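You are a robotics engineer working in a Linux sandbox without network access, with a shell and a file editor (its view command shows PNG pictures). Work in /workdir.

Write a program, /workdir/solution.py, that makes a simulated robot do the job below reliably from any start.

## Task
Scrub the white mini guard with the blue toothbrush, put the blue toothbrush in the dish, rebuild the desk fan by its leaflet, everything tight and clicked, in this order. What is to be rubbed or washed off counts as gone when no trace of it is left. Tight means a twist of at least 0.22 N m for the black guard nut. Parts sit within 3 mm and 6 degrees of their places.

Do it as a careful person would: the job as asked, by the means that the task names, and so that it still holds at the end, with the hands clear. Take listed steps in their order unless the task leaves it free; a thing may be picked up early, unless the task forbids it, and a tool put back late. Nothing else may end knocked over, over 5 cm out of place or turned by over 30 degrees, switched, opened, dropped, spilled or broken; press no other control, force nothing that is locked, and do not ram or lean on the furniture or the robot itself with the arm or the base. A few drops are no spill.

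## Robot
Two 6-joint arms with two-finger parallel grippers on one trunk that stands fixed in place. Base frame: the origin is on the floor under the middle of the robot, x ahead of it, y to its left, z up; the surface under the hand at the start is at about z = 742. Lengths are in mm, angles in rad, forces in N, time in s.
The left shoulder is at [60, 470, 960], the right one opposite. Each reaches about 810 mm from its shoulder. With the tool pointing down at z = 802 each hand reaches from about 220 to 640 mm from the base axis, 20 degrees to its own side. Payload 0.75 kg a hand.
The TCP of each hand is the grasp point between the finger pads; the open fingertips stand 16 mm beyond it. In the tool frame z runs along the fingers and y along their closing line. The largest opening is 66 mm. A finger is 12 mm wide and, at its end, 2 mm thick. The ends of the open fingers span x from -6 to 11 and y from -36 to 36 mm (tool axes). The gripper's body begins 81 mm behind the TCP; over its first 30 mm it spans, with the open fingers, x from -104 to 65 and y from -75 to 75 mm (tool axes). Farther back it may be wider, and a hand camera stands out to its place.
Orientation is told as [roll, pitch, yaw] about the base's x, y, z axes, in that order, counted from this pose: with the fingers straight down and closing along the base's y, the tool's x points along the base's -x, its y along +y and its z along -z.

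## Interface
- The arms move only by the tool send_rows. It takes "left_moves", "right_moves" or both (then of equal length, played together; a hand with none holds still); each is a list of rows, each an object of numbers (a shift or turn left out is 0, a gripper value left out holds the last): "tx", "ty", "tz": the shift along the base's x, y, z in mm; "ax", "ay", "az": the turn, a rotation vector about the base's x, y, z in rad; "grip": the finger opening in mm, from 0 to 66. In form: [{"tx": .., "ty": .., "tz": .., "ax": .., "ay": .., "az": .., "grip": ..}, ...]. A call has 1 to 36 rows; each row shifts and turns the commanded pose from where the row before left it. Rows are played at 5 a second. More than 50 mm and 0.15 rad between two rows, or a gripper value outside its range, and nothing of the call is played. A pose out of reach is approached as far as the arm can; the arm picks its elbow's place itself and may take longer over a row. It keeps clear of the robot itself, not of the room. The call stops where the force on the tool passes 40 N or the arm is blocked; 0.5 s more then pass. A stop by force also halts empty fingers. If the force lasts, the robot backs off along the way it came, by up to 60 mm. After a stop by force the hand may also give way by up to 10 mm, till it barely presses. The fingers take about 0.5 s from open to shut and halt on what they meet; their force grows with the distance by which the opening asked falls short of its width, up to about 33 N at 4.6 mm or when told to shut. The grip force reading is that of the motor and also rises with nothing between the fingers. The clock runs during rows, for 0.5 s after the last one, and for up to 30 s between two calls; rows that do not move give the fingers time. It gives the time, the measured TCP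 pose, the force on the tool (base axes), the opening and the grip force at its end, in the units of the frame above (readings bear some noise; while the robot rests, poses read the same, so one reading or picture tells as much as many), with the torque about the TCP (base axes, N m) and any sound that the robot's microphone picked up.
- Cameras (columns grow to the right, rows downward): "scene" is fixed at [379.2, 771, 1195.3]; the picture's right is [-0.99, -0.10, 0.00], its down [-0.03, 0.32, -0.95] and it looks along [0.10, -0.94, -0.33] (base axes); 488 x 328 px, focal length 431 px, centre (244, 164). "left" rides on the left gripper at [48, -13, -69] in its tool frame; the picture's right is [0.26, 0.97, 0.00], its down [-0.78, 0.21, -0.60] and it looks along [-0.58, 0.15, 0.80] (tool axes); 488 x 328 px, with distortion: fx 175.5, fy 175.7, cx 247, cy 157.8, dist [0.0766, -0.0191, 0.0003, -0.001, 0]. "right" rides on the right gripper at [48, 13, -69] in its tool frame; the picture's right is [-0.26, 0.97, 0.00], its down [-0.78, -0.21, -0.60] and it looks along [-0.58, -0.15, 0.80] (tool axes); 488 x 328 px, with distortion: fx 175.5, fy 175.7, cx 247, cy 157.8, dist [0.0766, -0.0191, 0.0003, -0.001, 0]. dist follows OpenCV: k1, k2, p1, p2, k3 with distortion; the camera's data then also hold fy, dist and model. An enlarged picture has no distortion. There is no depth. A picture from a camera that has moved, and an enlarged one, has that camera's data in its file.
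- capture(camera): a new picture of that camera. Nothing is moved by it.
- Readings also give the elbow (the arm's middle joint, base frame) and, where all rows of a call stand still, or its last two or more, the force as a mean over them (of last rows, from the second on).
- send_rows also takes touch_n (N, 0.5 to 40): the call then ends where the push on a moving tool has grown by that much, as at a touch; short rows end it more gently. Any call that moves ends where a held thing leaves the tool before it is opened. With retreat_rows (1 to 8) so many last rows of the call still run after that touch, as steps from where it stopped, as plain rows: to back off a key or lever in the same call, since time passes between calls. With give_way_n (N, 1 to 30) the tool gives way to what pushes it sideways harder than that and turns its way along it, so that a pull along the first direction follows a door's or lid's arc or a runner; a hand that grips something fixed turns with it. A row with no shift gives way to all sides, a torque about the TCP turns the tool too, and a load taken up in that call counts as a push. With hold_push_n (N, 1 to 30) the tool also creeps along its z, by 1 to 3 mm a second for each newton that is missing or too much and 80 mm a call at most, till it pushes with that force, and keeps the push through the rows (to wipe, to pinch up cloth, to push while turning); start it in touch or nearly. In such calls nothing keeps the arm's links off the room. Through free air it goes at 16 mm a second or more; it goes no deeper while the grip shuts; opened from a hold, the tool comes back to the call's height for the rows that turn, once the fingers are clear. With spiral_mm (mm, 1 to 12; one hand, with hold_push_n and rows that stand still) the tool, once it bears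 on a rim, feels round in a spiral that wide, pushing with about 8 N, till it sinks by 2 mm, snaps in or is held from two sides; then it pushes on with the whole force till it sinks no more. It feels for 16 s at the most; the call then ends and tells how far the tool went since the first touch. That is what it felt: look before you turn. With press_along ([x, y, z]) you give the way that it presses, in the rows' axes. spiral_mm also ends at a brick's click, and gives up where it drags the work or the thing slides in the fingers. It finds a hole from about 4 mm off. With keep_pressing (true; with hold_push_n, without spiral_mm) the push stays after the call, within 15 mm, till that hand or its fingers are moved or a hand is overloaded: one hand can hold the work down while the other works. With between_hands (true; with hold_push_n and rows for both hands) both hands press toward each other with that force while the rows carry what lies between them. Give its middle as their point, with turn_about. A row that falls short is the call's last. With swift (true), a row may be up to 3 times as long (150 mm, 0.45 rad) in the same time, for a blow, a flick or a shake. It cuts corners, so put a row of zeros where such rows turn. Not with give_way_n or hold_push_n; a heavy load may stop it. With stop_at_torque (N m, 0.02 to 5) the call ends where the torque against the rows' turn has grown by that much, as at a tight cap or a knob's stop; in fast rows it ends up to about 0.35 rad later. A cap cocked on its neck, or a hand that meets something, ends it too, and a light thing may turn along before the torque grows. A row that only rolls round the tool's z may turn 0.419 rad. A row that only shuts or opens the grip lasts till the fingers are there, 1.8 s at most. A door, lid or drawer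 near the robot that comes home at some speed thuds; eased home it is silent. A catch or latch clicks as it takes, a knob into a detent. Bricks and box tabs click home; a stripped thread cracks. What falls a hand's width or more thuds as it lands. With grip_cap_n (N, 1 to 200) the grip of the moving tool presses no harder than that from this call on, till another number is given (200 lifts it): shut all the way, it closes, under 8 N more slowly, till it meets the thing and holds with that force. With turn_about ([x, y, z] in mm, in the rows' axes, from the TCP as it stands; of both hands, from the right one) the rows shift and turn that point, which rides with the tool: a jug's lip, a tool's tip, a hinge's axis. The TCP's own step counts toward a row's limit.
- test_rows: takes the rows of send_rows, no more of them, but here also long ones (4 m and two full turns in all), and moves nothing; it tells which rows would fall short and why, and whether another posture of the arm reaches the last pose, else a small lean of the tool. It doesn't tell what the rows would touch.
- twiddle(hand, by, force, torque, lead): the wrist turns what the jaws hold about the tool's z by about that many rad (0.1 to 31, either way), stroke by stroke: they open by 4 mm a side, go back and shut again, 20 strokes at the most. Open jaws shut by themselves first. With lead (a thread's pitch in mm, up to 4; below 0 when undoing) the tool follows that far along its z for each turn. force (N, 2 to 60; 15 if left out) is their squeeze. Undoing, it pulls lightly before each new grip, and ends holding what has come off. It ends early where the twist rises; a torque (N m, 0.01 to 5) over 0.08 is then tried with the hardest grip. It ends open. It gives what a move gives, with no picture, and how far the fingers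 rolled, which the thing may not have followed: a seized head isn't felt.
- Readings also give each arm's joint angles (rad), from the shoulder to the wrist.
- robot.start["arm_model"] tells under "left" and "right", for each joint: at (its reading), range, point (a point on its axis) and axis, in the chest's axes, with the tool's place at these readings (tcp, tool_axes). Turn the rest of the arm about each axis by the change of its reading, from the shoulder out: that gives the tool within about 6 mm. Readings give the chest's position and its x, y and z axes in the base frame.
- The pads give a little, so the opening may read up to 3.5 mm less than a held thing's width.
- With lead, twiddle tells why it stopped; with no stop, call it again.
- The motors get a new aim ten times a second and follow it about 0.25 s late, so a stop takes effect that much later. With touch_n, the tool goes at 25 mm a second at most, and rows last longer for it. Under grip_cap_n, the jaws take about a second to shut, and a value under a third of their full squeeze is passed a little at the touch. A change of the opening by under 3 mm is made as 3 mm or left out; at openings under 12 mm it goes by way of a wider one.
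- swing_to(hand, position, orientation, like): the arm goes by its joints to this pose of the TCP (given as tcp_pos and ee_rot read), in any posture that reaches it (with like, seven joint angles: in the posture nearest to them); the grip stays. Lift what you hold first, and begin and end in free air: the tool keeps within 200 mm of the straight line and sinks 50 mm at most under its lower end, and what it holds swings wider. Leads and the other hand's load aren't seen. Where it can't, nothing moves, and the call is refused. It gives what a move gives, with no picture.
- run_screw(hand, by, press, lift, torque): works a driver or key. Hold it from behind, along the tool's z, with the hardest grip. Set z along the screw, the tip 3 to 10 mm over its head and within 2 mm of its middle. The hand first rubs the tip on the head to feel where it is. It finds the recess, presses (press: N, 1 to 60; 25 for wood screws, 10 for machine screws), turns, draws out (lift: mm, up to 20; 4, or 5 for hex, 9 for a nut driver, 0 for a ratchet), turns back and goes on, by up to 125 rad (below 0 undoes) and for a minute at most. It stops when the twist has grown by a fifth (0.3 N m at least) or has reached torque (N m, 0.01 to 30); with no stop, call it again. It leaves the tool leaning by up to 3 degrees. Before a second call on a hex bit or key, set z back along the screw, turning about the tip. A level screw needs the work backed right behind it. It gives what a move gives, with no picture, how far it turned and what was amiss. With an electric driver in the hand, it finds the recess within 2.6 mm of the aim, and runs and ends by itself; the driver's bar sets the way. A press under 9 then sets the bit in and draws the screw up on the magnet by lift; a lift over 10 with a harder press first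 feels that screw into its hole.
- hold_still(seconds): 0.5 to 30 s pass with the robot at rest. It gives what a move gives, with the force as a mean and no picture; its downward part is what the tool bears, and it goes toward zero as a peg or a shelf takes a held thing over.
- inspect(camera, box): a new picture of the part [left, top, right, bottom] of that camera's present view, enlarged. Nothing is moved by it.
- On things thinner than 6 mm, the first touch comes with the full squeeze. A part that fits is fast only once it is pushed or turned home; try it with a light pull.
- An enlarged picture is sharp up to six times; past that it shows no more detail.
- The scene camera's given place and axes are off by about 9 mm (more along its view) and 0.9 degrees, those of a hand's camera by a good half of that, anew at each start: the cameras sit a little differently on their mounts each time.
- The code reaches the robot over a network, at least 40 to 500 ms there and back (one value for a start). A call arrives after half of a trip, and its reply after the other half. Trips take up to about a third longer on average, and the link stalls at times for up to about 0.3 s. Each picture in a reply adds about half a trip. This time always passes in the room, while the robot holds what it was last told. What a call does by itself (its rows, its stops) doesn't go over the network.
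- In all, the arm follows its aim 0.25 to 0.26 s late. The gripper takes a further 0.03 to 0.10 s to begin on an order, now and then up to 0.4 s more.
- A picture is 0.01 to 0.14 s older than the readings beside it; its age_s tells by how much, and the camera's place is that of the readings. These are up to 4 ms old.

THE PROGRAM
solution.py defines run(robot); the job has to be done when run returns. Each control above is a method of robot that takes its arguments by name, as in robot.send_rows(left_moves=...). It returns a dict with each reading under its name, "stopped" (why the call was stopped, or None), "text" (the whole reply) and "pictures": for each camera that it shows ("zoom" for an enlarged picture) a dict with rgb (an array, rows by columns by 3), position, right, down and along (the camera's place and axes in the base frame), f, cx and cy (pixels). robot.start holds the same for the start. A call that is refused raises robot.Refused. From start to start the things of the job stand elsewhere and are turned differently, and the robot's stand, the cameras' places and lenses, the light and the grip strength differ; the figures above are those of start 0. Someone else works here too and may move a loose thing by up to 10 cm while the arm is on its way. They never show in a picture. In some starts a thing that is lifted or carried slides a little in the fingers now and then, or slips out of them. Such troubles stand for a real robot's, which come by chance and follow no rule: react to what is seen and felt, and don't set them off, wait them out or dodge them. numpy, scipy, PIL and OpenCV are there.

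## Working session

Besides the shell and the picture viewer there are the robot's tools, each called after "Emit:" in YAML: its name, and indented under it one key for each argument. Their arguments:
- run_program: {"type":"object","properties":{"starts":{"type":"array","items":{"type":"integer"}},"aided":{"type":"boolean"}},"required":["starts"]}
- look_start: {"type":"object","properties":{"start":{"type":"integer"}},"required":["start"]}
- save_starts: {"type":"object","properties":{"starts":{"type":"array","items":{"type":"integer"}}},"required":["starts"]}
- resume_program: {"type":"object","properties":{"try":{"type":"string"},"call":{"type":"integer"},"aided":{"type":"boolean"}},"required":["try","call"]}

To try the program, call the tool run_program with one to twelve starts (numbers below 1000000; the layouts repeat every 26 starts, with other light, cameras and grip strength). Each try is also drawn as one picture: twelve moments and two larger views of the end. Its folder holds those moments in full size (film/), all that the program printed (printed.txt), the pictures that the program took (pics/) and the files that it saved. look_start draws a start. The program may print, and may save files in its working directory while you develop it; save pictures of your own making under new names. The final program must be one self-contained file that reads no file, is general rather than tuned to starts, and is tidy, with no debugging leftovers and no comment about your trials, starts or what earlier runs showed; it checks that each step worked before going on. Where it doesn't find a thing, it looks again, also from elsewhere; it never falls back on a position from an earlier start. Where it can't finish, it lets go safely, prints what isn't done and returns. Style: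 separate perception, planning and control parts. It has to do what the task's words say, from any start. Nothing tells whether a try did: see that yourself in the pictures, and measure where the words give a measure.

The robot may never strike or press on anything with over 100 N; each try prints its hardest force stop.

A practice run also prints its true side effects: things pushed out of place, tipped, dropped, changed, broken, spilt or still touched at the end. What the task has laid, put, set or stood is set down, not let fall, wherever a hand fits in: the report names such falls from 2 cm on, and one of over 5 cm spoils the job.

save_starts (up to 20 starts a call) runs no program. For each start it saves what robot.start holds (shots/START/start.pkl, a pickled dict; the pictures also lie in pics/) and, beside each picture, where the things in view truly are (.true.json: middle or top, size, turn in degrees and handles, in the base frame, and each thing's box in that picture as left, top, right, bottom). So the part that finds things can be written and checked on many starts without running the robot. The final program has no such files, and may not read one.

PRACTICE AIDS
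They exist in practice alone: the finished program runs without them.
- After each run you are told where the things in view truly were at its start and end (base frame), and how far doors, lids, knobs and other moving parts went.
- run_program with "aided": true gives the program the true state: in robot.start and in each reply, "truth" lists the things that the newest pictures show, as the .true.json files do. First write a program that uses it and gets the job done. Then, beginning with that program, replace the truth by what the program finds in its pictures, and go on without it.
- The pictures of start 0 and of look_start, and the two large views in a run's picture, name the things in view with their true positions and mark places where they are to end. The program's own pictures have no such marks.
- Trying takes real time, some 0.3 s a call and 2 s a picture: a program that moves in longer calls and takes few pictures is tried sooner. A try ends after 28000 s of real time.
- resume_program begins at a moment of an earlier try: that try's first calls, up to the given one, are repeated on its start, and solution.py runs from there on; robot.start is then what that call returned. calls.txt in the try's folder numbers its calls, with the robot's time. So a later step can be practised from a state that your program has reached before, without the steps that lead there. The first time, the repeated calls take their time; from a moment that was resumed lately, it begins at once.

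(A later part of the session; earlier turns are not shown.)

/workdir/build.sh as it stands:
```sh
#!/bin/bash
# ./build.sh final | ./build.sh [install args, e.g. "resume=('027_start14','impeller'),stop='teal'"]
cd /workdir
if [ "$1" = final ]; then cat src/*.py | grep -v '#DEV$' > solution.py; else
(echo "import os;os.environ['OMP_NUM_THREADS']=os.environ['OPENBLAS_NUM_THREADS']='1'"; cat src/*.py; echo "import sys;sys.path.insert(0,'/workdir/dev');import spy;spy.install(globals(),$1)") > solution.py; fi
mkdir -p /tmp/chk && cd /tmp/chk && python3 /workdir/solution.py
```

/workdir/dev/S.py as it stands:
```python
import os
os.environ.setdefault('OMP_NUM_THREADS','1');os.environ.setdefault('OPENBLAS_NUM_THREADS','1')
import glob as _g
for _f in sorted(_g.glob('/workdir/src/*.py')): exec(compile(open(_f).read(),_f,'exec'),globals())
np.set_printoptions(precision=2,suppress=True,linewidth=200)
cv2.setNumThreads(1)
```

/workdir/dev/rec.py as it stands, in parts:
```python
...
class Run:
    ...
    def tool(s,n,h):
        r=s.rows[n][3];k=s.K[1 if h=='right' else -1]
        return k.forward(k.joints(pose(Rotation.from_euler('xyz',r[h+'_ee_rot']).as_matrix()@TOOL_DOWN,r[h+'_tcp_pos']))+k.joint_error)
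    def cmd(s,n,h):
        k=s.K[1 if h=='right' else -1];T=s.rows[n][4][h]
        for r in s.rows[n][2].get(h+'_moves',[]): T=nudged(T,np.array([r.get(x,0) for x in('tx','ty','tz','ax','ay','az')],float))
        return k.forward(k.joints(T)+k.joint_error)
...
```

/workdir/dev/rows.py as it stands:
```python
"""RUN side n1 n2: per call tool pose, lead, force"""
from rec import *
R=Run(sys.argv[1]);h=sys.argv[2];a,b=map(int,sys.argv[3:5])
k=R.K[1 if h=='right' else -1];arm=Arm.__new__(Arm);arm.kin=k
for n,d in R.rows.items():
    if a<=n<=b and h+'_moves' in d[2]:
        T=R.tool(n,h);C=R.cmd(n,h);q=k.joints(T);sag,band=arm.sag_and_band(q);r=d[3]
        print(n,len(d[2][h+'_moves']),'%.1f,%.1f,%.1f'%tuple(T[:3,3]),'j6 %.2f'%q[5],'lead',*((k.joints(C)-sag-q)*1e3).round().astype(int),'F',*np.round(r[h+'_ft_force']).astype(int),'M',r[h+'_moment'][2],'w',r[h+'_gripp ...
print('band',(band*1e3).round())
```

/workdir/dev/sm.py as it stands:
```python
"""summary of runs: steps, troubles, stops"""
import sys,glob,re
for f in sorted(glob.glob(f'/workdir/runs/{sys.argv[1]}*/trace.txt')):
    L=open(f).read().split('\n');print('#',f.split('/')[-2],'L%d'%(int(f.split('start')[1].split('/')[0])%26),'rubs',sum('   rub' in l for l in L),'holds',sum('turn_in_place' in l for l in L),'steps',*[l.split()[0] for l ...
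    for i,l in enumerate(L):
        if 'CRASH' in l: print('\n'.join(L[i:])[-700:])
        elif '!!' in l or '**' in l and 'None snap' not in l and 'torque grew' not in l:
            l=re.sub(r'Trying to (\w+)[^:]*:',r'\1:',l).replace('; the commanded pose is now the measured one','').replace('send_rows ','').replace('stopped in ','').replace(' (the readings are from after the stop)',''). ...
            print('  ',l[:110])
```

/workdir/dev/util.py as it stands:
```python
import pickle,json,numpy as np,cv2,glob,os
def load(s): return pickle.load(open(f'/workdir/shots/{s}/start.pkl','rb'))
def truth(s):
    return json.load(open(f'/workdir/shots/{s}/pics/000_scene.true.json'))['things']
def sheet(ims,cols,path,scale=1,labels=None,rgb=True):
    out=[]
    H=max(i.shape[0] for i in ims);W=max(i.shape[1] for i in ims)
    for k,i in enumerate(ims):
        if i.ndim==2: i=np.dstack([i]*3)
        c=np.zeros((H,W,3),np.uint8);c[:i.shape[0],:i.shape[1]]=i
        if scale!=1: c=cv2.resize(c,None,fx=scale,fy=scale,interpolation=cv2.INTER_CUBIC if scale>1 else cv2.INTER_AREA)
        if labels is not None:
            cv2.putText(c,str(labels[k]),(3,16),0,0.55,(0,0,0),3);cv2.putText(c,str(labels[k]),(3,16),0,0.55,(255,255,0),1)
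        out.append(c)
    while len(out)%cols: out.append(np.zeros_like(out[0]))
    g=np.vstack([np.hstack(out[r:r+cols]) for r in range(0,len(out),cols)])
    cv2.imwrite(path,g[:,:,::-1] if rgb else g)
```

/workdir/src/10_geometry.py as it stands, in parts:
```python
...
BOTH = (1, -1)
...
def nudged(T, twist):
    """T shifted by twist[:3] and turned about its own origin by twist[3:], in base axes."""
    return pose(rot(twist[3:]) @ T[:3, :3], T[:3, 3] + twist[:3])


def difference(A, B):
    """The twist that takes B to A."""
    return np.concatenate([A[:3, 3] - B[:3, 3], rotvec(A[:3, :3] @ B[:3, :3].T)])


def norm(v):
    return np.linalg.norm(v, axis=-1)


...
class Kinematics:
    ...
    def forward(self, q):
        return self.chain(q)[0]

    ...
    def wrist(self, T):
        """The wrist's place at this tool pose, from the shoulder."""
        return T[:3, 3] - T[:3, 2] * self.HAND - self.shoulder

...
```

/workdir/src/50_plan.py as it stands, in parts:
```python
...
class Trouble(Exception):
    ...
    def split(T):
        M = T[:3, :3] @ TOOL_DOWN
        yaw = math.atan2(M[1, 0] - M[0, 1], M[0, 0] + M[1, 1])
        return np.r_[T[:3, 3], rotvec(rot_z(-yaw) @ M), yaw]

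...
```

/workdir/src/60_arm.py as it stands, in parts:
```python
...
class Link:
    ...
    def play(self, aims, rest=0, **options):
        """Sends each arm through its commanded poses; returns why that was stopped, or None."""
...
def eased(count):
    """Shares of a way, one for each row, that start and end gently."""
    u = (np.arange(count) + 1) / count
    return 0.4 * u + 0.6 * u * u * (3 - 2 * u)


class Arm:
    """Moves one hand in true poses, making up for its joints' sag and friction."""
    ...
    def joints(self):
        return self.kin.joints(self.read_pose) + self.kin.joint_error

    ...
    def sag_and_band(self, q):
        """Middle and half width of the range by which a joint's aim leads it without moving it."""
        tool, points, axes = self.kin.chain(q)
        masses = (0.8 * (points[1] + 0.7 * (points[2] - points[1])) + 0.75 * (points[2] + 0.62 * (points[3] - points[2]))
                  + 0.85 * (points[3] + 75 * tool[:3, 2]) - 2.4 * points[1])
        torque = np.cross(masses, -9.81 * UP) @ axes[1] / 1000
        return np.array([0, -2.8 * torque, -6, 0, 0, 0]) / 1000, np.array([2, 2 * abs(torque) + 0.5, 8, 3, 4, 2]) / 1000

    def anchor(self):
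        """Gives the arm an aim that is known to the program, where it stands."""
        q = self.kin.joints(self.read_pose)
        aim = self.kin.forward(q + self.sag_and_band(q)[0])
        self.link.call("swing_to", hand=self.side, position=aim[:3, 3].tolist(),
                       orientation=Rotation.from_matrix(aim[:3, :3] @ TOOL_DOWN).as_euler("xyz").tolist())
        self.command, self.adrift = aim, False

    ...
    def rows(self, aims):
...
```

Emit:
run_program:
  starts: [55,56,57,59,60,72]

```text
start 55: the program ran to its end; ended at 1493 s after 855 calls; force stops 0; side effects: none; picture: runs/046_start55/film.png
truly, at the start (base frame, mm): blue toothbrush middle [512.0, -199.0, 759.0], turned -180.0 degrees; white mini guard middle [416.0, 224.0, 769.0], turned -7.0 degrees; dish top [325.0, -71.0, 746.0], turned -90.0 degrees; teal front guard middle [675.0, -61.0, 765.0], turned -180.0 degrees; black guard nut middle [604.0, 319.0, 749.0], turned 92.0 degrees; yellow impeller middle [687.0, 193.0, 762.0], turned 110.0 degrees; orange rim cap middle [490.0, 57.0, 750.0], turned 98.0 degrees; orange rim cap middle [438.0, -129.0, 750.0], turned 83.0 degrees; dish middle [325.0, -71.0, 748.0], turned -90.0 degrees; brush rest middle [483.0, -199.0, 752.0], turned -90.0 degrees; brass thumb nut middle [315.0, 400.0, 749.0], turned 90.0 degrees; yellow shaft cap middle [368.0, 401.0, 753.0], turned 90.0 degrees
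truly, at the end (base frame, mm): blue toothbrush middle [328.0, -64.0, 752.0], turned 88.0 degrees; white mini guard middle [445.0, -46.0, 864.0], turned 90.0 degrees; dish top [325.0, -71.0, 746.0], turned -90.0 degrees; teal front guard middle [675.0, -61.0, 765.0], turned -180.0 degrees; black guard nut middle [445.0, -46.0, 851.0], turned 172.0 degrees; yellow impeller middle [687.0, 193.0, 762.0], turned 110.0 degrees; orange rim cap middle [532.0, 236.0, 750.0], turned 118.0 degrees; dish middle [325.0, -71.0, 748.0], turned -90.0 degrees; brush rest middle [483.0, -199.0, 752.0], turned -90.0 degrees; brass thumb nut middle [315.0, 400.0, 749.0], turned 90.0 degrees; yellow shaft cap middle [368.0, 401.0, 753.0], turned 90.0 degrees; front motor shield middle [450.0, 431.0, 756.0], turned -90.0 degrees; brown lead middle [493.0, -336.0, 751.0]; rotor middle [565.0, 421.0, 820.0], turned 90.0 degrees; rear motor frame middle [490.0, 616.0, 796.0], turned -90.0 degrees; drilled block middle [565.0, 421.0, 764.0], turned 90.0 degrees

start 56: the program ran to its end; ended at 786 s after 562 calls; force stops 0; side effects: none; picture: runs/046_start56/film.png
truly, at the start (base frame, mm): blue toothbrush middle [528.0, -199.0, 759.0], turned 179.0 degrees; white mini guard middle [430.0, 225.0, 769.0], turned -91.0 degrees; dish top [325.0, -71.0, 746.0], turned -90.0 degrees; teal front guard middle [662.0, -57.0, 765.0], turned 179.0 degrees; black guard nut middle [607.0, 334.0, 749.0], turned -54.0 degrees; yellow impeller middle [658.0, 193.0, 762.0], turned 97.0 degrees; orange rim cap middle [455.0, 91.0, 750.0], turned -166.0 degrees; orange rim cap middle [675.0, 315.0, 750.0], turned -115.0 degrees; dish middle [325.0, -71.0, 748.0],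 turned -90.0 degrees; brush rest middle [498.0, -199.0, 752.0], turned -91.0 degrees; brass thumb nut middle [315.0, 400.0, 749.0], turned 90.0 degrees; yellow shaft cap middle [368.0, 401.0, 753.0], turned 90.0 degrees; brown lead middle [493.0, -336.0, 751.0]; brass thumb nut middle [315.0, 452.0, 749.0], turned 90.0 degrees
truly, at the end (base frame, mm): blue toothbrush middle [534.0, -201.0, 759.0], turned 176.0 degrees; white mini guard middle [342.0, 183.0, 769.0], turned -91.0 degrees; dish top [325.0, -71.0, 746.0], turned -90.0 degrees; teal front guard middle [662.0, -57.0, 765.0], turned 179.0 degrees; black guard nut middle [607.0, 334.0, 749.0], turned -54.0 degrees; yellow impeller middle [658.0, 193.0, 762.0], turned 97.0 degrees; orange rim cap middle [455.0, 91.0, 750.0], turned -166.0 degrees; orange rim cap middle [675.0, 315.0, 750.0], turned -115.0 degrees; brush rest middle [499.0, -199.0, 752.0], turned -91.0 degrees; blue lead middle [565.0, -335.0, 751.0]; white lead middle [637.0, -336.0, 751.0]; brown lead middle [493.0, -336.0, 751.0]; red lead middle [709.0, -336.0, 751.0]; blue plug middle [583.0, -429.0, 770.0], turned 90.0 degrees; white plug middle [619.0, -429.0, 770.0], turned 90.0 degrees; blue plug middle [547.0, -429.0, 770.0], turned 90.0 degrees

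start 57: the program ran to its end; ended at 1579 s after 960 calls; force stops 0; side effects: none; picture: runs/046_start57/film.png
truly, at the start (base frame, mm): blue toothbrush middle [487.0, -345.0, 759.0], turned -178.0 degrees; white mini guard middle [431.0, 85.0, 769.0], turned -101.0 degrees; dish top [325.0, -221.0, 746.0], turned -90.0 degrees; teal front guard middle [675.0, -211.0, 765.0], turned -180.0 degrees; black guard nut middle [527.0, -152.0, 749.0], turned -168.0 degrees; yellow impeller middle [681.0, 77.0, 762.0], turned 106.0 degrees; orange rim cap middle [433.0, -102.0, 750.0], turned 38.0 degrees; orange rim cap middle [497.0, -85.0, 750.0], turned 21.0 degrees; dish middle [325.0, -221.0, 748.0], turned -90.0 degrees; brass thumb nut middle [315.0, 250.0, 749.0], turned 90.0 degrees; brush rest middle [458.0, -346.0, 752.0], turned -88.0 degrees; yellow shaft cap middle [368.0, 251.0, 753.0], turned 90.0 degrees; brass thumb nut middle [315.0, 302.0, 749.0], turned 90.0 degrees; white thermal fuse middle [368.0, 306.0, 754.0], turned -90.0 degrees; front motor shield middle [450.0, 281.0, 756.0], turned -90.0 degrees; brass thumb nut middle [315.0, 354.0, 749.0], turned 90.0 degrees
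truly, at the end (base frame, mm): blue toothbrush middle [333.0, -217.0, 752.0], turned 88.0 degrees; white mini guard middle [445.0, -195.0, 864.0], turned 90.0 degrees; dish top [325.0, -221.0, 746.0], turned -90.0 degrees; teal front guard middle [445.0, -195.0, 898.0], turned 90.0 degrees; black guard nut middle [445.0, -196.0, 846.0], turned -149.0 degrees; yellow impeller middle [445.0, -200.0, 877.0], turned -50.0 degrees; orange rim cap middle [558.0, -195.0, 887.0], turned -45.0 degrees; orange rim cap middle [332.0, -195.0, 887.0], turned -33.0 degrees; brass thumb nut middle [315.0, 406.0, 749.0], turned 90.0 degrees; black capacitor middle [377.0, 368.0, 757.0], turned -90.0 degrees; brass thumb nut middle [315.0, 354.0, 749.0], turned 90.0 degrees; brass thumb nut middle [315.0, 302.0, 749.0], turned 90.0 degrees; white thermal fuse middle [368.0, 306.0, 754.0], turned -90.0 degrees; brush rest middle [458.0, -346.0, 752.0], turned -88.0 degrees; brown lead middle [493.0, -486.0, 751.0]; yellow shaft cap middle [368.0, 251.0, 753.0], turned 90.0 degrees

start 59: the program ran to its end; ended at 1378 s after 900 calls; force stops 0; side effects: sf front is still touched; picture: runs/046_start59/film.png
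truly, at the start (base frame, mm): blue toothbrush middle [520.0, -301.0, 759.0], turned -178.0 degrees; white mini guard middle [458.0, 44.0, 769.0], turned -91.0 degrees; dish top [375.0, -221.0, 746.0], turned -90.0 degrees; teal front guard middle [725.0, -211.0, 765.0], turned -180.0 degrees; black guard nut middle [545.0, 204.0, 749.0], turned 179.0 degrees; yellow impeller middle [703.0, 92.0, 762.0], turned -23.0 degrees; orange rim cap middle [561.0, -107.0, 750.0], turned 168.0 degrees; orange rim cap middle [592.0, -152.0, 750.0], turned -163.0 degrees; brass thumb nut middle [365.0, 250.0, 749.0], turned 90.0 degrees; yellow shaft cap middle [418.0, 251.0, 753.0], turned 90.0 degrees; brass thumb nut middle [365.0, 302.0, 749.0], turned 90.0 degrees; white thermal fuse middle [418.0, 306.0, 754.0], turned -90.0 degrees; front motor shield middle [500.0, 281.0, 756.0], turned -90.0 degrees; brass thumb nut middle [365.0, 354.0, 749.0], turned 90.0 degrees; black capacitor middle [427.0, 368.0, 757.0], turned -90.0 degrees; rotor middle [615.0, 271.0, 820.0], turned 90.0 degrees
truly, at the end (base frame, mm): blue toothbrush middle [380.0, -217.0, 752.0], turned 87.0 degrees; white mini guard middle [494.0, -196.0, 864.0], turned -90.0 degrees; teal front guard middle [494.0, -191.0, 899.0], turned 87.0 degrees; black guard nut middle [495.0, -196.0, 846.0], turned 89.0 degrees; yellow impeller middle [491.0, -194.0, 877.0], turned -160.0 degrees; brush rest middle [491.0, -302.0, 752.0], turned -88.0 degrees; dish middle [375.0, -221.0, 748.0], turned -90.0 degrees; brass thumb nut middle [365.0, 406.0, 749.0], turned 90.0 degrees; blue bearing cover middle [430.0, 454.0, 754.0], turned 90.0 degrees; brass thumb nut middle [365.0, 354.0, 749.0], turned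 90.0 degrees; black capacitor middle [427.0, 368.0, 757.0], turned -90.0 degrees; brass thumb nut middle [365.0, 302.0, 749.0], turned 90.0 degrees; white thermal fuse middle [418.0, 306.0, 754.0], turned -90.0 degrees; brass thumb nut middle [365.0, 250.0, 749.0], turned 90.0 degrees; rear motor frame middle [540.0, 466.0, 796.0], turned -90.0 degrees; yellow shaft cap middle [418.0, 251.0, 753.0], turned 90.0 degrees

start 60: the program ran to its end; ended at 1324 s after 781 calls; force stops 0; side effects: none; picture: runs/046_start60/film.png
truly, at the start (base frame, mm): blue toothbrush middle [426.0, -257.0, 759.0], turned 164.0 degrees; white mini guard middle [371.0, 115.0, 769.0], turned 9.0 degrees; dish top [275.0, -171.0, 746.0], turned -90.0 degrees; teal front guard middle [625.0, -161.0, 765.0], turned -180.0 degrees; black guard nut middle [552.0, 232.0, 749.0], turned -152.0 degrees; yellow impeller middle [606.0, 98.0, 762.0], turned 102.0 degrees; orange rim cap middle [491.0, -184.0, 750.0], turned -148.0 degrees; orange rim cap middle [329.0, -182.0, 750.0], turned 55.0 degrees; dish middle [275.0, -171.0, 748.0], turned -90.0 degrees; rotor middle [515.0, 321.0, 820.0], turned 90.0 degrees; yellow shaft cap middle [318.0, 301.0, 753.0], turned 90.0 degrees; front motor shield middle [400.0, 331.0, 756.0], turned -90.0 degrees; brush rest middle [398.0, -249.0, 752.0], turned -106.0 degrees; brass thumb nut middle [265.0, 300.0, 749.0], turned 90.0 degrees; white thermal fuse middle [318.0, 356.0, 754.0], turned -90.0 degrees; drilled block middle [515.0, 321.0, 764.0], turned 90.0 degrees
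truly, at the end (base frame, mm): blue toothbrush middle [278.0, -166.0, 752.0], turned 88.0 degrees; white mini guard middle [396.0, -147.0, 864.0], turned 90.0 degrees; dish top [275.0, -171.0, 746.0], turned -90.0 degrees; teal front guard middle [396.0, -147.0, 898.0], turned -90.0 degrees; black guard nut middle [395.0, -146.0, 846.0], turned 136.0 degrees; yellow impeller middle [399.0, -145.0, 877.0], turned 53.0 degrees; orange rim cap middle [283.0, -146.0, 887.0], turned -119.0 degrees; orange rim cap middle [509.0, -147.0, 887.0], turned 43.0 degrees; black capacitor middle [327.0, 418.0, 757.0], turned -90.0 degrees; blue bearing cover middle [330.0, 504.0, 754.0], turned 90.0 degrees; brass thumb nut middle [265.0, 404.0, 749.0], turned 90.0 degrees; brown plug middle [425.0, -529.0, 770.0], turned 90.0 degrees; white thermal fuse middle [318.0, 356.0, 754.0], turned -90.0 degrees; brass thumb nut middle [265.0, 352.0, 749.0], turned 90.0 degrees; rear motor frame middle [440.0, 516.0, 796.0], turned -90.0 degrees; brown lead middle [443.0, -436.0, 751.0]

start 72: the program ran to its end; ended at 1383 s after 901 calls; force stops 0; side effects: none; picture: runs/046_start72/film.png
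truly, at the start (base frame, mm): blue toothbrush middle [418.0, -278.0, 759.0], turned 168.0 degrees; white mini guard middle [397.0, 97.0, 769.0], turned -89.0 degrees; dish top [275.0, -171.0, 746.0], turned -90.0 degrees; teal front guard middle [625.0, -161.0, 765.0], turned -180.0 degrees; black guard nut middle [648.0, 239.0, 749.0], turned -15.0 degrees; yellow impeller middle [625.0, 99.0, 762.0], turned 102.0 degrees; orange rim cap middle [480.0, 232.0, 750.0], turned 132.0 degrees; orange rim cap middle [374.0, -214.0, 750.0], turned -34.0 degrees; dish middle [275.0, -171.0, 748.0], turned -90.0 degrees; brush rest middle [389.0, -272.0, 752.0], turned -102.0 degrees; yellow shaft cap middle [318.0, 301.0, 753.0], turned 90.0 degrees; brass thumb nut middle [265.0, 300.0, 749.0], turned 90.0 degrees; front motor shield middle [400.0, 331.0, 756.0], turned -90.0 degrees; rotor middle [515.0, 321.0, 820.0], turned 90.0 degrees; white thermal fuse middle [318.0, 356.0, 754.0], turned -90.0 degrees; brass thumb nut middle [265.0, 352.0, 749.0], turned 90.0 degrees
truly, at the end (base frame, mm): blue toothbrush middle [279.0, -170.0, 752.0], turned 86.0 degrees; white mini guard middle [394.0, -147.0, 864.0], turned -90.0 degrees; dish top [275.0, -171.0, 746.0], turned -90.0 degrees; teal front guard middle [394.0, -148.0, 898.0], turned -90.0 degrees; black guard nut middle [395.0, -146.0, 846.0], turned -85.0 degrees; yellow impeller middle [399.0, -145.0, 877.0], turned 54.0 degrees; orange rim cap middle [507.0, -146.0, 887.0], turned 17.0 degrees; orange rim cap middle [281.0, -147.0, 887.0], turned -93.0 degrees; black capacitor middle [327.0, 418.0, 757.0], turned -90.0 degrees; blue bearing cover middle [330.0, 504.0, 754.0], turned 90.0 degrees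; white thermal fuse middle [318.0, 356.0, 754.0], turned -90.0 degrees; brass thumb nut middle [265.0, 352.0, 749.0], turned 90.0 degrees; brown lead middle [443.0, -436.0, 751.0]; rear motor frame middle [440.0, 516.0, 796.0], turned -90.0 degrees; yellow shaft cap middle [318.0, 301.0, 753.0], turned 90.0 degrees; front motor shield middle [400.0, 331.0, 756.0], turned -90.0 degrees
```

```bash
cd /workdir; python3 dev/sm.py 046
```

```text
# 046_start55 L3 rubs 10 holds 8 steps 0 74 555 578 648 687
   258 451 !! scrub: toothbrush has slid in fingers.
   342 617 !! scrub: toothbrush has slid in fingers.
   485 873 !! scrub: toothbrush has slid in fingers.
   757 1321 !! tighten: fingers have missed nut.
   782 1366 !! tighten: fingers have missed nut.
   831 1450 !! tighten: fingers have missed nut.
   855 1493 !! tighten: fingers have missed nut.
# 046_start56 L4 rubs 0 holds 0 steps 0 74
   139 166 !! scrub: blue toothbrush is not where it was.
   228 286 !! scrub: toothbrush has slid in fingers.
   294 385 !! scrub: toothbrush has slid in fingers.
   362 487 !! scrub: toothbrush has slid in fingers.
   429 587 !! scrub: toothbrush has slid in fingers.
   496 688 !! scrub: toothbrush has slid in fingers.
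   562 786 !! scrub: toothbrush has slid in fingers.
# 046_start57 L5 rubs 10 holds 10 steps 0 74 472 496 585 626 752 836 873 921 959
   960 1578 !! The job is done.
# 046_start59 L7 rubs 8 holds 4 steps 0 74 521 545 620 663 819 880
   78 95 !! scrub: white mini guard is not where it was.
   222 353 !! scrub: toothbrush has slid in fingers.
   243 379 ** row 3 (right hand): held thing left tool
   243 379 !! scrub: right hand was stopped: row 3 (right hand): held thing left tool.
   284 428 ** row 3 (right hand): held thing left tool
   284 428 !! scrub: right hand was stopped: row 3 (right hand): held thing left tool.
   344 510 !! scrub: toothbrush has slid in fingers.
   425 658 !! scrub: toothbrush has slid in fingers.
   900 1378 !! mount: teal front guard does not sit in fingers as it should.
# 046_start60 L8 rubs 8 holds 4 steps 0 74 346 369 437 476 618 672 708 743 780
   234 442 !! scrub: toothbrush has slid in fingers.
   781 1324 !! The job is done.
# 046_start72 L20 rubs 8 holds 4 steps 0 74 364 387 430 486 697 755 789 852 900
   271 491 !! scrub: toothbrush has slid in fingers.
   284 513 !! scrub: blue toothbrush is not where it was.
   643 1029 !! tighten: nut is not tight yet.
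   901 1383 !! The job is done.
```

```bash
cd /workdir; cat > dev/tr.sh <<'EOF'
# tr.sh RUN n1 n2
awk -v a=$2 -v b=$3 '$1>=a && $1<=b' /workdir/runs/$1/trace.txt | awk '{k=$1" "$3" "$4" "$5; if(k==p && $3=="fit"){c++} else {if(c)print "   (+"c" fits)"; c=0; print}; p=k}' | sed 's/  */ /g; s/\[ /[/g' | cut -c1-140
EOF
chmod +x dev/tr.sh; dev/tr.sh 046_start55 687 782; echo; dev/tr.sh 046_start56 115 228; echo; dev/tr.sh 046_start59 74 78;  dev/tr.sh 046_start59 215 290; dev/tr.sh 046_start59 880 900
```

```text
687 1212 fit white measure 0.91/0.8 at [445.2 -46.4 838.1] d -0.3 0.0 0.6 /5 6 -1
687 1212 ===== tighten the guard nut cpu 45
687 1212 pick black guard nut left cost 3 lean 0.44 [604. 319.1 744. ] -> [445.3 -45.7 846.5]
693 1224 fit black pick 1.00/1.0 at [604.2 318.9 742.8] d 0.2 -0.3 -1.2 /-1 3 -0
697 1228 fit black take 0.92/1.0 at [604.6 318.9 742.5] d 0.4 0.1 -0.3 /0 0 -0
701 1233 settle 3 -0.7 -0.6 -0.5 /1 5 7
702 1234 took 40.8
703 1235 fit_on
707 1243 fit black check_grasp 0.95/1.0 at [445. -45.3 871.5] d -0.0 1.2 -0.2 /-11 -15 3
711 1248 settle 3 -0.3 -0.1 -0.6 /-3 -2 5
713 1251 descend True 0.2 0.2 0.0 /-2 1 5 [-2.1, 3.4, 0.0]
714 1251 fit black check_grasp 0.93/1.0 at [445.8 -46.5 846.2] d 0.4 -0.1 0.3 /-2 -1 2
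714 1251 relax release [442.7 -43.8 868.3] [-2.1, 3.4, 0.0] 0.0
725 1271 fit black measure 0.96/1.0 at [445.3 -45.6 846.8] d -0.5 0.9 0.6 /-12 5 -0
740 1291 settle 7 -1.0 -0.3 0.3 /-25 24 3
740 1291 relax grip_nut [444.4 -46. 869.1] [-1.5, -2.2, 1.0] -0.03
754 1313 settle 9 -0.3 -0.3 1.6 /-15 13 5
754 1313 relax grip_nut [445. -46. 869.1] [4.2, 3.6, -1.0] 0.01
757 1321 !! Trying to tighten the guard nut: the fingers have missed the nut.
757 1321 recover
766 1340 fit black measure 0.96/1.0 at [445.3 -45.8 845.4] d -0.0 -0.1 -0.1 /5 4 -0
779 1358 settle 9 -0.6 -0.6 1.5 /-14 12 0
779 1358 relax grip_nut [444.7 -46.4 868.9] [5.0, 4.8, 1.2] 0.0
782 1366 !! Trying to tighten the guard nut: the fingers have missed the nut.
782 1366 recover

123 148 fit blue take 1.00/1.0 at [526.3 -203.5 743.9] d 0.6 0.2 0.0 /-0 1 0
136 161 settle 12 4.3 2.0 17.8 /17 -37 -2
139 166 !! Trying to scrub the white guard: the blue toothbrush is not where it was.
139 166 recover
144 179 fit white dusty_sectors 0.94/1.0 at [341.7 180.2 742.2] d 0.1 0.1 -0.1 /1 -1 -0
145 179 dust [14. 13. 13. 14. 13. 15. 15. 16.]
145 179 search
167 203 fit blue search 0.98/1.0 at [524.3 -204.6 742.9] d 0.4 -1.1 0.7 /0 1 5
167 203 pick blue toothbrush right cost 10 lean 0.11 [524.3 -204.6 742.9] -> [321.7 -73.8 737. ]
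171 209 fit blue pick 0.97/1.0 at [524.2 -204.5 743. ] d -0.1 0.1 0.0 /-0 0 1
185 221 fit blue take 0.91/0.9 at [524.2 -204.1 743. ] d 0.0 0.4 0.0 /-0 0 -2
198 234 settle 12 -3.7 -1.4 -7.4 /26 -56 4
199 235 took 11.0
206 248 fit blue check_grasp 0.82/0.8 at [368.8 -233.7 982.3] d -0.7 0.4 7.4 /47 -77 16
206 248 grasp [-2.3 -0.6 -7.5] -0.20
207 253 set_down
211 259 fit blue check_grasp 0.81/0.8 at [368.1 -234.2 982.5] d 0.2 -0.0 -0.5 /2 1 -2
225 282 relax release [601.3 -207.8 759.9] [-4.3, -2.4, 0.1] 0.02
228 286 !! Trying to scrub the white guard: the toothbrush has slid in the fingers.
228 286 recover

74 67 cal 0.43 [-30.4 -3.3 -5.5 59.5 42.4 -16.3 3.9 0.7 -2.8] [-4.4 -3. -1.1 41.7 -25.1 -38.4 0.7 3.4 2.4]
74 67 fit motor take_stock 0.75/0.4 at [497.5 -190.2 743. ] d -0.0 2.3 1.0 /-3 -4 9
74 67 fit white take_stock 0.94/0.9 at [457.4 48.3 745.1] d -2.6 0.8 3.1 /4 3 -10
74 67 fit teal take_stock 0.63/0.6 at [728.2 -202.6 742.7] d -1.8 -0.1 0.7 /6 1 12
74 67 fit yellow take_stock 0.85/1.0 at [699.6 103.3 744.2] d -0.4 3.3 2.2 /-1 4 -0
 (+3 fits)
74 67 fit blue take_stock 0.98/1.0 at [524.5 -294.9 744.2] d -3.0 0.1 2.2 /0 -1 -17
74 67 fit dish take_stock 0.70/0.6 at [377.3 -216.2 743.8] d -2.7 1.3 1.8 /4 4 -25
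 (+1 fits)
74 67 fit black take_stock 0.76/1.0 at [541.8 208.6 744.4] d 1.8 -1.4 2.4 /-2 6 0
 (+1 fits)
74 67 fit orange take_stock 0.92/1.0 at [562. -100.4 745.7] d -0.5 -2.9 3.7 /1 -1 -0
 (+5 fits)
74 67 ===== scrub the white guard cpu 24
74 67 pick white mini guard left cost 0 lean 0.43 [457.4 48.3 745.1] -> [400. 90. 744.7]
78 95 fit white pick 0.24/0.6 at [466.6 35.7 745.2] d 9.3 -12.6 0.0 /0 0 9
78 95 !! Trying to scrub the white guard: the white mini guard is not where it was.
78 95 recover
215 338 fit blue check_grasp 0.83/0.8 at [355.7 -236. 942.4] d -1.0 0.3 0.4 /-6 6 3
219 349 relax release [494.1 -356.2 765.7] [-3.8, -1.6, 10.1] -0.06
222 353 !! Trying to scrub the white guard: the toothbrush has slid in the fingers.
222 353 recover
227 361 fit white dusty_sectors 0.97/1.0 at [402.1 97.8 742.9] d 0.1 0.2 -0.3 /0 -5 -1
228 361 dust [12. 14. 13. 13. 3. 3. 4. 4.]
228 361 pick blue toothbrush right cost 2 lean 0.08 [570.5 -355.2 733.6] -> [377.3 -216.2 737.8]
233 369 fit blue pick 1.00/1.0 at [573.7 -358.5 733.6] d 3.2 -3.3 0.0 /0 0 -25
236 372 fit blue take 1.00/1.0 at [573.7 -358.3 733.6] d -0.0 0.2 -0.0 /0 -0 0
240 376 settle 3 -0.3 0.3 -0.5 /2 -2 -5
241 377 took 10.8
243 379 ** send_rows stopped in row 3 (right hand): the held thing left the tool; the commanded pose is now the measured one None
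243 379 !! Trying to scrub the white guard: the right hand was stopped: stopped in row 3 (right hand): the held thing left the tool; the com
243 379 recover
250 390 fit white dusty_sectors 0.97/1.0 at [402.3 97.7 742.7] d 0.2 -0.1 -0.1 /-0 -2 0
251 390 dust [12. 13. 13. 12. 3. 3. 4. 4.]
251 390 search
273 414 fit blue search 0.58/0.6 at [575. -359.7 739.6] d 5.3 -3.7 -3.0 /1 6 -63
 (+3 fits)
273 414 pick blue toothbrush right cost 2 lean 0.02 [575. -359.7 739.6] -> [377.3 -216.2 737.8]
277 420 fit blue pick 0.97/1.0 at [576.7 -357.1 739.6] d 1.8 2.6 -0.0 /0 0 53
279 422 fit blue take 0.97/1.0 at [577.5 -357.1 739.6] d 0.8 0.1 0.0 /0 0 2
281 424 settle 1 0.8 -0.0 0.2 /1 -5 -0
282 426 took 10.8
284 428 ** send_rows stopped in row 3 (right hand): the held thing left the tool; the commanded pose is now the measured one None
284 428 !! Trying to scrub the white guard: the right hand was stopped: stopped in row 3 (right hand): the held thing left the tool; the com
284 428 recover
880 1349 ===== mount the teal guard cpu 51
880 1349 pick teal front guard right cost 5 lean 0.90 [728.2 -202.6 742.7] -> [496.2 -190.3 876.3]
885 1355 fit teal pick 0.60/0.7 at [728.1 -202.9 743.9] d -0.2 -0.3 1.1 /-1 -1 7
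888 1358 fit teal take 0.50/0.6 at [727.7 -202.7 744. ] d -0.3 0.2 0.1 /3 -0 -8
890 1360 settle 1 0.5 -0.3 0.7 /-0 -4 3
891 1362 took 36.6
892 1363 fit_on
896 1373 fit teal check_grasp 0.41/0.7 at [497.1 -195.1 905.7] d 1.1 -5.8 0.1 /-116 1 44
 (+8 fits)
897 1375 settle 0 0.2 -0.1 -0.4 /4 6 -2
899 1378 descend True 0.5 3.6 4.8 /-6 -2 23 [1.5, 2.9, 6.3]
900 1378 fit teal check_grasp 0.29/0.1 at [501.4 -187.2 880.7] d 4.5 -0.4 -0.4 /-4 -101 -29
 (+8 fits)
900 1378 !! Trying to mount the teal guard: the teal front guard does not sit in the fingers as it should.
```

```bash
cd /workdir/dev && sed -i "s/'j6 %.2f'%q\[5\]/'j3 %.2f j6 %.2f'%(q[2],q[5]),'R%.0f\/%.0f'%(norm(k.wrist(T)),norm(k.wrist(k.forward(k.joints(C)-k.joint_error))))/" rows.py; grep -h " cal " ../runs/046_start5[56]/trace.txt; python3 rows.py 046_start55 right 728 757; python3 rows.py 046_start56 right 118 131
```

```text
74 79 cal 0.39 [-5.9 -2.9 -0.6 18.1  3.6 40.4  0.4 -0.9  0.4] [ -6.    1.7  -7.7  13.5   9.7 -31.5  -0.6   1.2   6. ]
74 71 cal 0.44 [ 23.1   3.7 -10.2 -33.8  -3.5 -69.5   5.7  -4.1   2.6] [-12.3   3.   -8.1   5.1  50.3  32.3   4.3   1.1  -5.9]
728 5 447.0,-45.7,891.2 j3 0.65 j6 -2.81 R590/586 lead 2 -28 54 3 -42 7 F 4 4 1 M 0.01 w 65.6  
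729 1 446.3,-46.0,890.1 j3 0.66 j6 -2.80 R590/586 lead 3 -36 47 5 -35 8 F 2 3 -1 M 0.0 w 65.6  
730 1 444.6,-44.5,893.2 j3 0.66 j6 -2.80 R589/586 lead 3 -38 44 0 -34 5 F 2 3 -1 M -0.02 w 65.6  
731 1 445.6,-45.2,896.2 j3 0.67 j6 -2.80 R589/586 lead -1 -35 45 -2 -36 6 F 3 3 -1 M 0.03 w 65.6  
732 1 445.0,-45.9,887.9 j3 0.67 j6 -2.80 R589/586 lead -1 2 44 1 -35 4 F -1 0 0 M -0.02 w 65.6  
733 5 445.1,-45.4,873.1 j3 0.71 j6 -2.80 R586/583 lead -2 -24 39 2 -35 3 F 4 5 -1 M 0.02 w 65.6  
734 1 444.0,-46.9,867.2 j3 0.70 j6 -2.80 R587/584 lead -2 -1 33 -3 -31 3 F -2 -3 0 M 0.01 w 65.6  
735 1 445.1,-46.0,872.2 j3 0.68 j6 -2.80 R588/585 lead -2 -15 34 -1 -29 2 F 0 -1 -1 M 0.03 w 65.6  
736 1 444.7,-46.7,867.1 j3 0.69 j6 -2.80 R588/586 lead -1 5 21 1 -18 1 F -4 -4 -1 M 0.01 w 65.6  
737 1 444.3,-46.3,869.7 j3 0.67 j6 -2.80 R589/586 lead -1 -19 34 -1 -31 2 F -1 -2 0 M 0.03 w 65.6  
738 1 444.6,-46.9,871.9 j3 0.66 j6 -2.80 R589/587 lead -1 -23 31 1 -31 4 F 0 0 0 M 0.0 w 65.6  
739 1 445.1,-46.1,873.2 j3 0.66 j6 -2.80 R590/587 lead -1 -16 28 2 -25 7 F -1 -1 -2 M 0.04 w 65.6  
740 1 444.4,-46.0,869.1 j3 0.66 j6 -2.80 R589/588 lead -1 8 21 2 -19 6 F -2 -2 1 M -0.03 w 65.6  
741 1 443.8,-46.1,871.0 j3 0.65 j6 -2.81 R590/589 lead 0 -6 17 -2 -18 5 F -2 -3 -1 M 0.01 w 65.6  
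742 3 444.5,-46.6,872.1 j3 0.64 j6 -2.81 R591/589 lead 1 -7 23 -1 -23 5 F 1 1 0 M 0.03 w 40.8  
743 14 445.4,-47.2,872.0 j3 0.65 j6 2.79 R591/589 lead 0 -5 19 7 -19 6 F -2 -2 0 M 0.07 w 40.8  
744 2 445.3,-47.2,872.2 j3 0.64 j6 2.79 R591/589 lead -1 -7 23 9 -23 6 F -2 -3 -1 M 0.05 w 65.6  
745 14 445.5,-46.1,877.7 j3 0.64 j6 -2.80 R591/589 lead 2 1 27 -1 -25 0 F -3 -2 0 M 0.04 w 65.6  
746 1 444.7,-47.3,862.3 j3 0.70 j6 -2.81 R587/584 lead 3 -33 40 -1 -30 6 F 6 6 0 M 0.0 w 65.6  
747 1 445.9,-45.7,876.1 j3 0.72 j6 -2.80 R585/583 lead 4 -28 33 -1 -27 7 F 5 5 0 M 0.02 w 65.6  
748 1 444.2,-47.5,865.5 j3 0.73 j6 -2.80 R585/582 lead 4 0 31 0 -29 6 F -4 -5 -1 M -0.03 w 65.6  
749 1 443.9,-47.2,866.1 j3 0.72 j6 -2.80 R585/583 lead 3 -16 21 0 -22 3 F 1 1 -2 M 0.0 w 65.6  
750 1 444.6,-46.4,870.2 j3 0.71 j6 -2.80 R586/583 lead 3 -19 27 -2 -26 4 F 3 3 1 M 0.0 w 65.6  
751 1 444.4,-47.1,866.7 j3 0.71 j6 -2.81 R586/584 lead 3 7 21 -3 -21 6 F -4 -4 -1 M -0.04 w 65.6  
752 1 444.5,-47.6,867.1 j3 0.70 j6 -2.81 R586/584 lead 3 -17 27 1 -27 10 F -2 -1 -1 M 0.0 w 65.6  
753 1 445.0,-46.2,873.0 j3 0.69 j6 -2.81 R588/585 lead 2 -22 39 2 -36 9 F 2 2 0 M 0.03 w 65.6  
754 1 445.0,-46.0,869.1 j3 0.70 j6 -2.81 R587/583 lead 1 -38 49 2 -40 9 F 4 4 -1 M 0.01 w 65.6  
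755 1 445.4,-45.6,878.0 j3 0.67 j6 -2.81 R589/587 lead 1 1 28 -2 -28 8 F -2 -4 0 M 0.0 w 65.6  
756 3 445.8,-45.9,877.9 j3 0.66 j6 -2.81 R589/587 lead 1 -2 33 0 -32 7 F -4 -5 1 M -0.02 w 5.9  
757 2 446.0,-45.6,878.3 j3 0.66 j6 -2.81 R590/587 lead 1 -4 39 0 -36 7 F -4 -5 -1 M -0.02 w 65.9  
band [ 2. 20.  8.  3.  4.  2.]
118 1 611.8,-203.3,804.9 j3 0.46 j6 -2.65 R601/601 lead -1 70 -5 -3 -1 -1 F -15 -8 4 M 0.01 w 28.1  
119 1 608.7,-205.2,793.6 j3 0.48 j6 -2.65 R600/600 lead -1 63 -8 -4 5 1 F -6 -3 4 M 0.04 w 28.1  
120 1 612.0,-203.9,805.9 j3 0.45 j6 -2.65 R601/601 lead -1 69 8 -3 -7 -1 F -11 -5 4 M -0.01 w 28.1  
121 1 609.3,-205.4,793.6 j3 0.48 j6 -2.65 R600/600 lead -1 65 -8 2 5 0 F -7 -3 4 M -0.02 w 28.1  
122 1 612.0,-203.8,806.0 j3 0.45 j6 -2.65 R601/601 lead 1 71 5 1 -5 0 F -10 -5 4 M -0.01 w 28.1  
124 8 617.7,-200.8,805.4 j3 0.47 j6 -2.65 R600/602 lead 0 98 -51 0 32 -4 F -15 -8 4 M 0.0 w 28.1  
125 1 606.9,-206.1,777.2 j3 0.51 j6 -2.65 R598/600 lead -2 74 -32 -3 21 -2 F -6 -3 3 M -0.02 w 28.1  
126 1 610.8,-205.5,781.6 j3 0.51 j6 -2.65 R599/600 lead -1 79 -47 -3 24 -1 F -13 -7 4 M 0.03 w 28.1  
127 1 612.2,-205.0,784.3 j3 0.50 j6 -2.65 R599/600 lead 2 82 -44 -1 26 -1 F -14 -7 4 M 0.0 w 28.1  
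128 1 611.8,-204.7,783.8 j3 0.50 j6 -2.65 R599/600 lead 3 79 -40 2 23 -1 F -9 -5 4 M -0.02 w 28.1  
129 1 611.7,-204.5,783.8 j3 0.50 j6 -2.65 R599/601 lead 3 81 -43 2 25 -1 F -9 -5 5 M 0.01 w 28.1  
130 1 611.7,-204.5,783.8 j3 0.50 j6 -2.65 R599/601 lead 2 80 -42 1 25 -1 F -10 -4 3 M -0.01 w 28.1  
131 1 612.4,-204.1,785.9 j3 0.50 j6 -2.65 R599/601 lead 1 83 -40 2 24 -1 F -14 -7 4 M 0.01 w 28.1  
band [ 2. 21.  8.  3.  4.  2.]
```

```bash
cd /workdir/dev && cat > an37.py <<'EOF'
"""command drift: RUN side window; prints mean cartesian lead per window and max commanded stretch"""
from rec import *
R=Run(sys.argv[1]);h=sys.argv[2];w=int(sys.argv[3]);a,b=map(int,sys.argv[4:6])
k=R.K[1 if h=='right' else -1];arm=Arm.__new__(Arm);arm.kin=k;O=[]
for n,d in R.rows.items():
    if h+'_moves' in d[2] and a<=n<=b:
        T=R.tool(n,h);C=R.cmd(n,h);q=k.joints(T);sag,band=arm.sag_and_band(q);P=d[4][h];m=0
        for r in d[2][h+'_moves']: P=nudged(P,np.array([r.get(x,0) for x in('tx','ty','tz','ax','ay','az')],float));m=max(m,norm(k.wrist(P)))
        O.append(np.r_[n,m,difference(k.forward(k.joints(C)-sag),T)*[1,1,1,1e3,1e3,1e3]])
for i in range(0,len(O),w): A=np.array(O[i:i+w]);print(int(A[0,0]),'%.1f'%A[:,1].max(),*np.mean(A[:,2:],0).round().astype(int))
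EOF
python3 an37.py 046_start56 right 1 112 119;python3 an37.py 046_start56 right 1 136 160; echo; python3 an37.py 046_start55 right 25 0 900; python3 - <<'EOF'
import pickle
s=pickle.load(open('/workdir/shots/0/start.pkl','rb'))
print([j['range'] for j in s['arm_model']['right']['joints']] if 'joints' in s['arm_model']['right'] else s['arm_model']['right'])
EOF
```

```text
112 600.7 -6 -1 -26 -16 36 4
113 600.6 -7 -5 -33 -23 49 1
114 600.6 -6 -5 -29 -22 44 -2
115 600.7 -6 -4 -29 -18 45 -2
116 600.6 -7 -3 -29 -17 46 -1
117 600.6 -7 -5 -33 -24 46 0
118 600.8 -10 -6 -41 -31 57 0
119 600.2 -9 -6 -36 -30 53 -2
136 600.6 -10 -5 -38 -23 64 -3
137 600.6 -11 -7 -45 -28 68 -1
138 600.6 -11 -6 -47 -27 69 -1
139 600.2 1 3 11 -16 48 0
140 587.2 0 3 10 -19 48 3
141 567.4 -3 0 0 30 -60 -4
147 345.1 0 1 0 26 -64 0
148 581.9 2 2 -7 -40 -55 -4
152 578.3 0 -1 4 25 -71 12
156 538.1 2 0 -6 49 -24 5
160 537.7 -1 0 5 75 -13 11

3 595.9 0 0 -2 1 0 0
121 596.2 -1 0 -3 -2 2 2
192 582.9 -2 -1 -2 -1 6 1
266 588.5 -1 0 -3 -3 7 1
313 588.5 -1 0 -2 1 11 -3
364 591.4 -1 0 -3 -6 8 -1
460 588.5 -1 0 -2 0 14 -6
530 582.2 -1 -1 -3 -14 9 -5
571 555.2 0 0 -3 -13 9 -8
605 600.9 0 0 -2 0 3 -6
738 600.8 0 1 -3 4 -3 -5
767 600.9 0 1 -2 4 -5 -6
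796 588.4 -1 0 -4 6 -3 -6
821 600.9 0 0 -2 6 -5 -5
850 586.5 -1 0 -6 6 -3 -7
{'at': [0.89012, 0.18902, 0.0, 1.34408, 0.00035, 1.62193, 0.8861], 'range': [[-3.05433, 3.05433], [-1.81514, 1.22173], [0.0, 0.0], [0.03491, 3.10669], [-3.05433, 3.05433], [-1.8326, 2.19911], [-3.05433, 3.05433]], 'point': [[60.0, -470.0, -48.1], [60.0, -470.0, 0.0], [60.0, -470.0, 0.0], [132.3, -380.8, 283.5], [258.1, -225.4, 291.0], [321.0, -147.8, 294.8], [320.0, -148.8, 190.1]], 'axis': [[0.0, 0.0, 1.0], [-0.7771, 0.6294, 0.0], [0.0, 0.0, 0.0], [-0.7771, 0.6294, 0.0], [0.6289, 0.7765, 0.0378], [-0.7771, 0.6294, 0.0004], [-0.0087, -0.0101, -0.9999]], 'slides': [False, False, False, False, False, False, False], 'tcp': [319.3, -149.8, 95.1], 'tool_axes': [[-1.0, -0.0031, 0.0079], [-0.0032, 0.9999, -0.0101], [-0.0079, -0.0101, -0.9999]]}
```

```bash
cd /workdir/dev && python3 an37.py 046_start56 right 1 60 112; python3 - <<'EOF'
from rec import *
R=Run('046_start56');h='right';k=R.K[1]
for n in range(100,112):
    if n in R.rows and h+'_moves' in R.rows[n][2]:
        d=R.rows[n];P=d[4][h];print(n,d[3]['time'],np.array(d[3]['right_joint angles'])[[0,1,3,4,5,6]].tolist())
        for r in d[2][h+'_moves']:
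            P=nudged(P,np.array([r.get(x,0) for x in('tx','ty','tz','ax','ay','az')],float))
        print('   cmd',len(d[2][h+'_moves']),k.joints(P).round(3).tolist(),P[:3,3],d[3]['right_tcp_pos'])
EOF
```

```text
63 586.6 -2 1 3 8 -9 -1
68 459.6 3 3 -2 -6 -2 2
74 454.3 0 1 0 5 -10 -8
106 347.1 1 0 0 -1 -1 -3
107 600.4 -2 2 -9 -5 16 3
110 601.3 -7 -2 -27 -22 39 0
111 600.2 -8 -3 -31 -27 43 0
112 600.7 -6 -1 -26 -16 36 4
106 128.1 [0.08, -0.382, 2.126, 0.003, 1.398, 0.079]
   cmd 2 [0.082, -0.387, 2.118, 0.002, 1.397, 0.085] [ 300.1 -449.9 1012.9] [298.3, -450.4, 1009.2]
107 135.7 [0.466, 1.115, 0.503, -0.023, 1.44, -2.688]
   cmd 35 [0.47, 1.118, 0.465, -0.021, 1.457, -2.686] [ 611.2 -194.7  835.3] [608.8, -198.9, 825.5]
110 138.6 [0.466, 1.168, 0.469, -0.019, 1.386, -2.686]
   cmd 5 [0.469, 1.194, 0.442, -0.021, 1.398, -2.685] [ 616.3 -192.8  796.6] [617.5, -193.7, 804.7]
111 139.4 [0.466, 1.18, 0.497, -0.021, 1.384, -2.686]
   cmd 1 [0.47, 1.213, 0.469, -0.026, 1.396, -2.681] [ 608.4 -196.8  776.6] [610.4, -197.3, 788.6]
```

```bash
cd /workdir && cat > dev/e1.py <<'EOF'
a=job.right;k=a.kin;rb=job.link.robot
def rq(): return k.joints(a.read_pose)
def go(q,n=6):
    q0=k.joints(a.command);a.link.play({a:[k.forward(q0+(q-q0)*u) for u in eased(n)]},rest=1);return a.link.readings['text']
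home=np.array([.45,.5,1.3,0,1.2,0])
def drift():
    o=[]
    for s in BOTH: go(home+s*.06,5);go(home,3);o.append(difference(a.command,a.read_pose))
    return np.mean(o,0)
go(home,15);d0=drift()
for q2,q3 in((.9,.65),(.95,.59),(.95,.54),(1.,.47),(1.05,.38),(1.1,.28),(1.15,.6),(1.17,.6),(1.19,.6)):
    q=np.array([.45,q2,q3,0,.8 if q2>1.12 else 1.3,0]);t=go(q,14)
    say(q2,q3,'R %.1f'%norm(k.wrist(a.command)),((q-rq())*1e3).round(),[l for l in t.split('\n') if not l.startswith(('left','right','chest','time'))],'drift',six(drift()-d0));a.anchor()
EOF
./build.sh "resume=('046_start56','scrub'),exp='e1.py'"
```

```text
(no output)
```

Emit:
resume_program:
  try: "046_start56"
  call: 74

```text
start 56: the program ran to its end; ended at 185 s after 62 calls; force stops 0; side effects: none; picture: runs/047_start56/film.png
truly, at the start (base frame, mm): blue toothbrush middle [528.0, -199.0, 759.0], turned 179.0 degrees; white mini guard middle [430.0, 225.0, 769.0], turned -91.0 degrees; dish top [325.0, -71.0, 746.0], turned -90.0 degrees; teal front guard middle [662.0, -57.0, 765.0], turned 179.0 degrees; black guard nut middle [607.0, 334.0, 749.0], turned -54.0 degrees; yellow impeller middle [658.0, 193.0, 762.0], turned 97.0 degrees; orange rim cap middle [455.0, 91.0, 750.0], turned -166.0 degrees; orange rim cap middle [675.0, 315.0, 750.0], turned -115.0 degrees; dish middle [325.0, -71.0, 748.0], turned -90.0 degrees; brush rest middle [498.0, -199.0, 752.0], turned -91.0 degrees; brass thumb nut middle [315.0, 400.0, 749.0], turned 90.0 degrees; yellow shaft cap middle [368.0, 401.0, 753.0], turned 90.0 degrees; brown lead middle [493.0, -336.0, 751.0]; brass thumb nut middle [315.0, 452.0, 749.0], turned 90.0 degrees
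truly, at the end (base frame, mm): blue toothbrush middle [528.0, -199.0, 759.0], turned 179.0 degrees; white mini guard middle [430.0, 225.0, 769.0], turned -91.0 degrees; dish top [325.0, -71.0, 746.0], turned -90.0 degrees; teal front guard middle [658.0, -50.0, 765.0], turned 177.0 degrees; black guard nut middle [607.0, 334.0, 749.0], turned -54.0 degrees; yellow impeller middle [658.0, 193.0, 762.0], turned 97.0 degrees; orange rim cap middle [455.0, 91.0, 750.0], turned -166.0 degrees; orange rim cap middle [675.0, 315.0, 750.0], turned -115.0 degrees; brush rest middle [498.0, -199.0, 752.0], turned -91.0 degrees; brown lead middle [493.0, -336.0, 751.0]; blue lead middle [565.0, -335.0, 751.0]; white lead middle [637.0, -336.0, 751.0]; brown plug middle [511.0, -429.0, 770.0], turned 90.0 degrees; blue plug middle [547.0, -429.0, 770.0], turned 90.0 degrees; blue plug middle [583.0, -429.0, 770.0], turned 90.0 degrees; white plug middle [619.0, -429.0, 770.0], turned 90.0 degrees
```

```bash
cd /workdir && cat runs/047_start56/trace.txt
```

```text
74 0 cal 0.00 [ 23.1   3.7 -10.2 -33.8  -3.5 -69.5   5.7  -4.1   2.6] [-12.3   3.   -8.1   5.1  50.3  32.3   4.3   1.1  -5.9]
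87 94 0.9 0.65 R 590.3 [ -0.  -8. -11.  -0.  -3.   2.] [] drift -1.4 -1.0 -0.4 /-1 2 -3
93 105 0.95 0.59 R 594.2 [  1. -11.  -9.   1.  -5.   4.] [] drift -2.1 -0.3 -2.1 /-0 0 -1
99 116 0.95 0.54 R 596.9 [  1. -11. -19.  -1.   4.   3.] [] drift -2.1 0.0 -3.0 /-3 8 -1
105 127 1.0 0.47 R 600.2 [  1.  -6. -19.   2.   2.  -0.] [] drift -2.0 0.3 -1.6 /-2 4 -2
111 138 1.05 0.38 R 603.2 [  1. -18. -20.  -0.  -5.   6.] [] drift -1.4 -0.4 -1.2 /1 5 -1
117 150 1.1 0.28 R 605.3 [ 2. -8. -8.  3. -3.  2.] [] drift -1.5 -0.5 -1.9 /1 3 1
123 161 1.15 0.6 R 593.5 [  2.  -9. -11.   4. -10.  -1.] [] drift -2.0 -0.5 -1.5 /1 1 0
129 173 1.17 0.6 R 593.6 [ 2. -7. -5.  3. -2.  1.] [] drift -2.1 -0.8 -2.1 /0 3 -4
135 184 1.19 0.6 R 593.5 [ 6. -3. -8.  3. -7.  3.] [] drift -1.4 -0.2 -0.9 /3 0 -2
```

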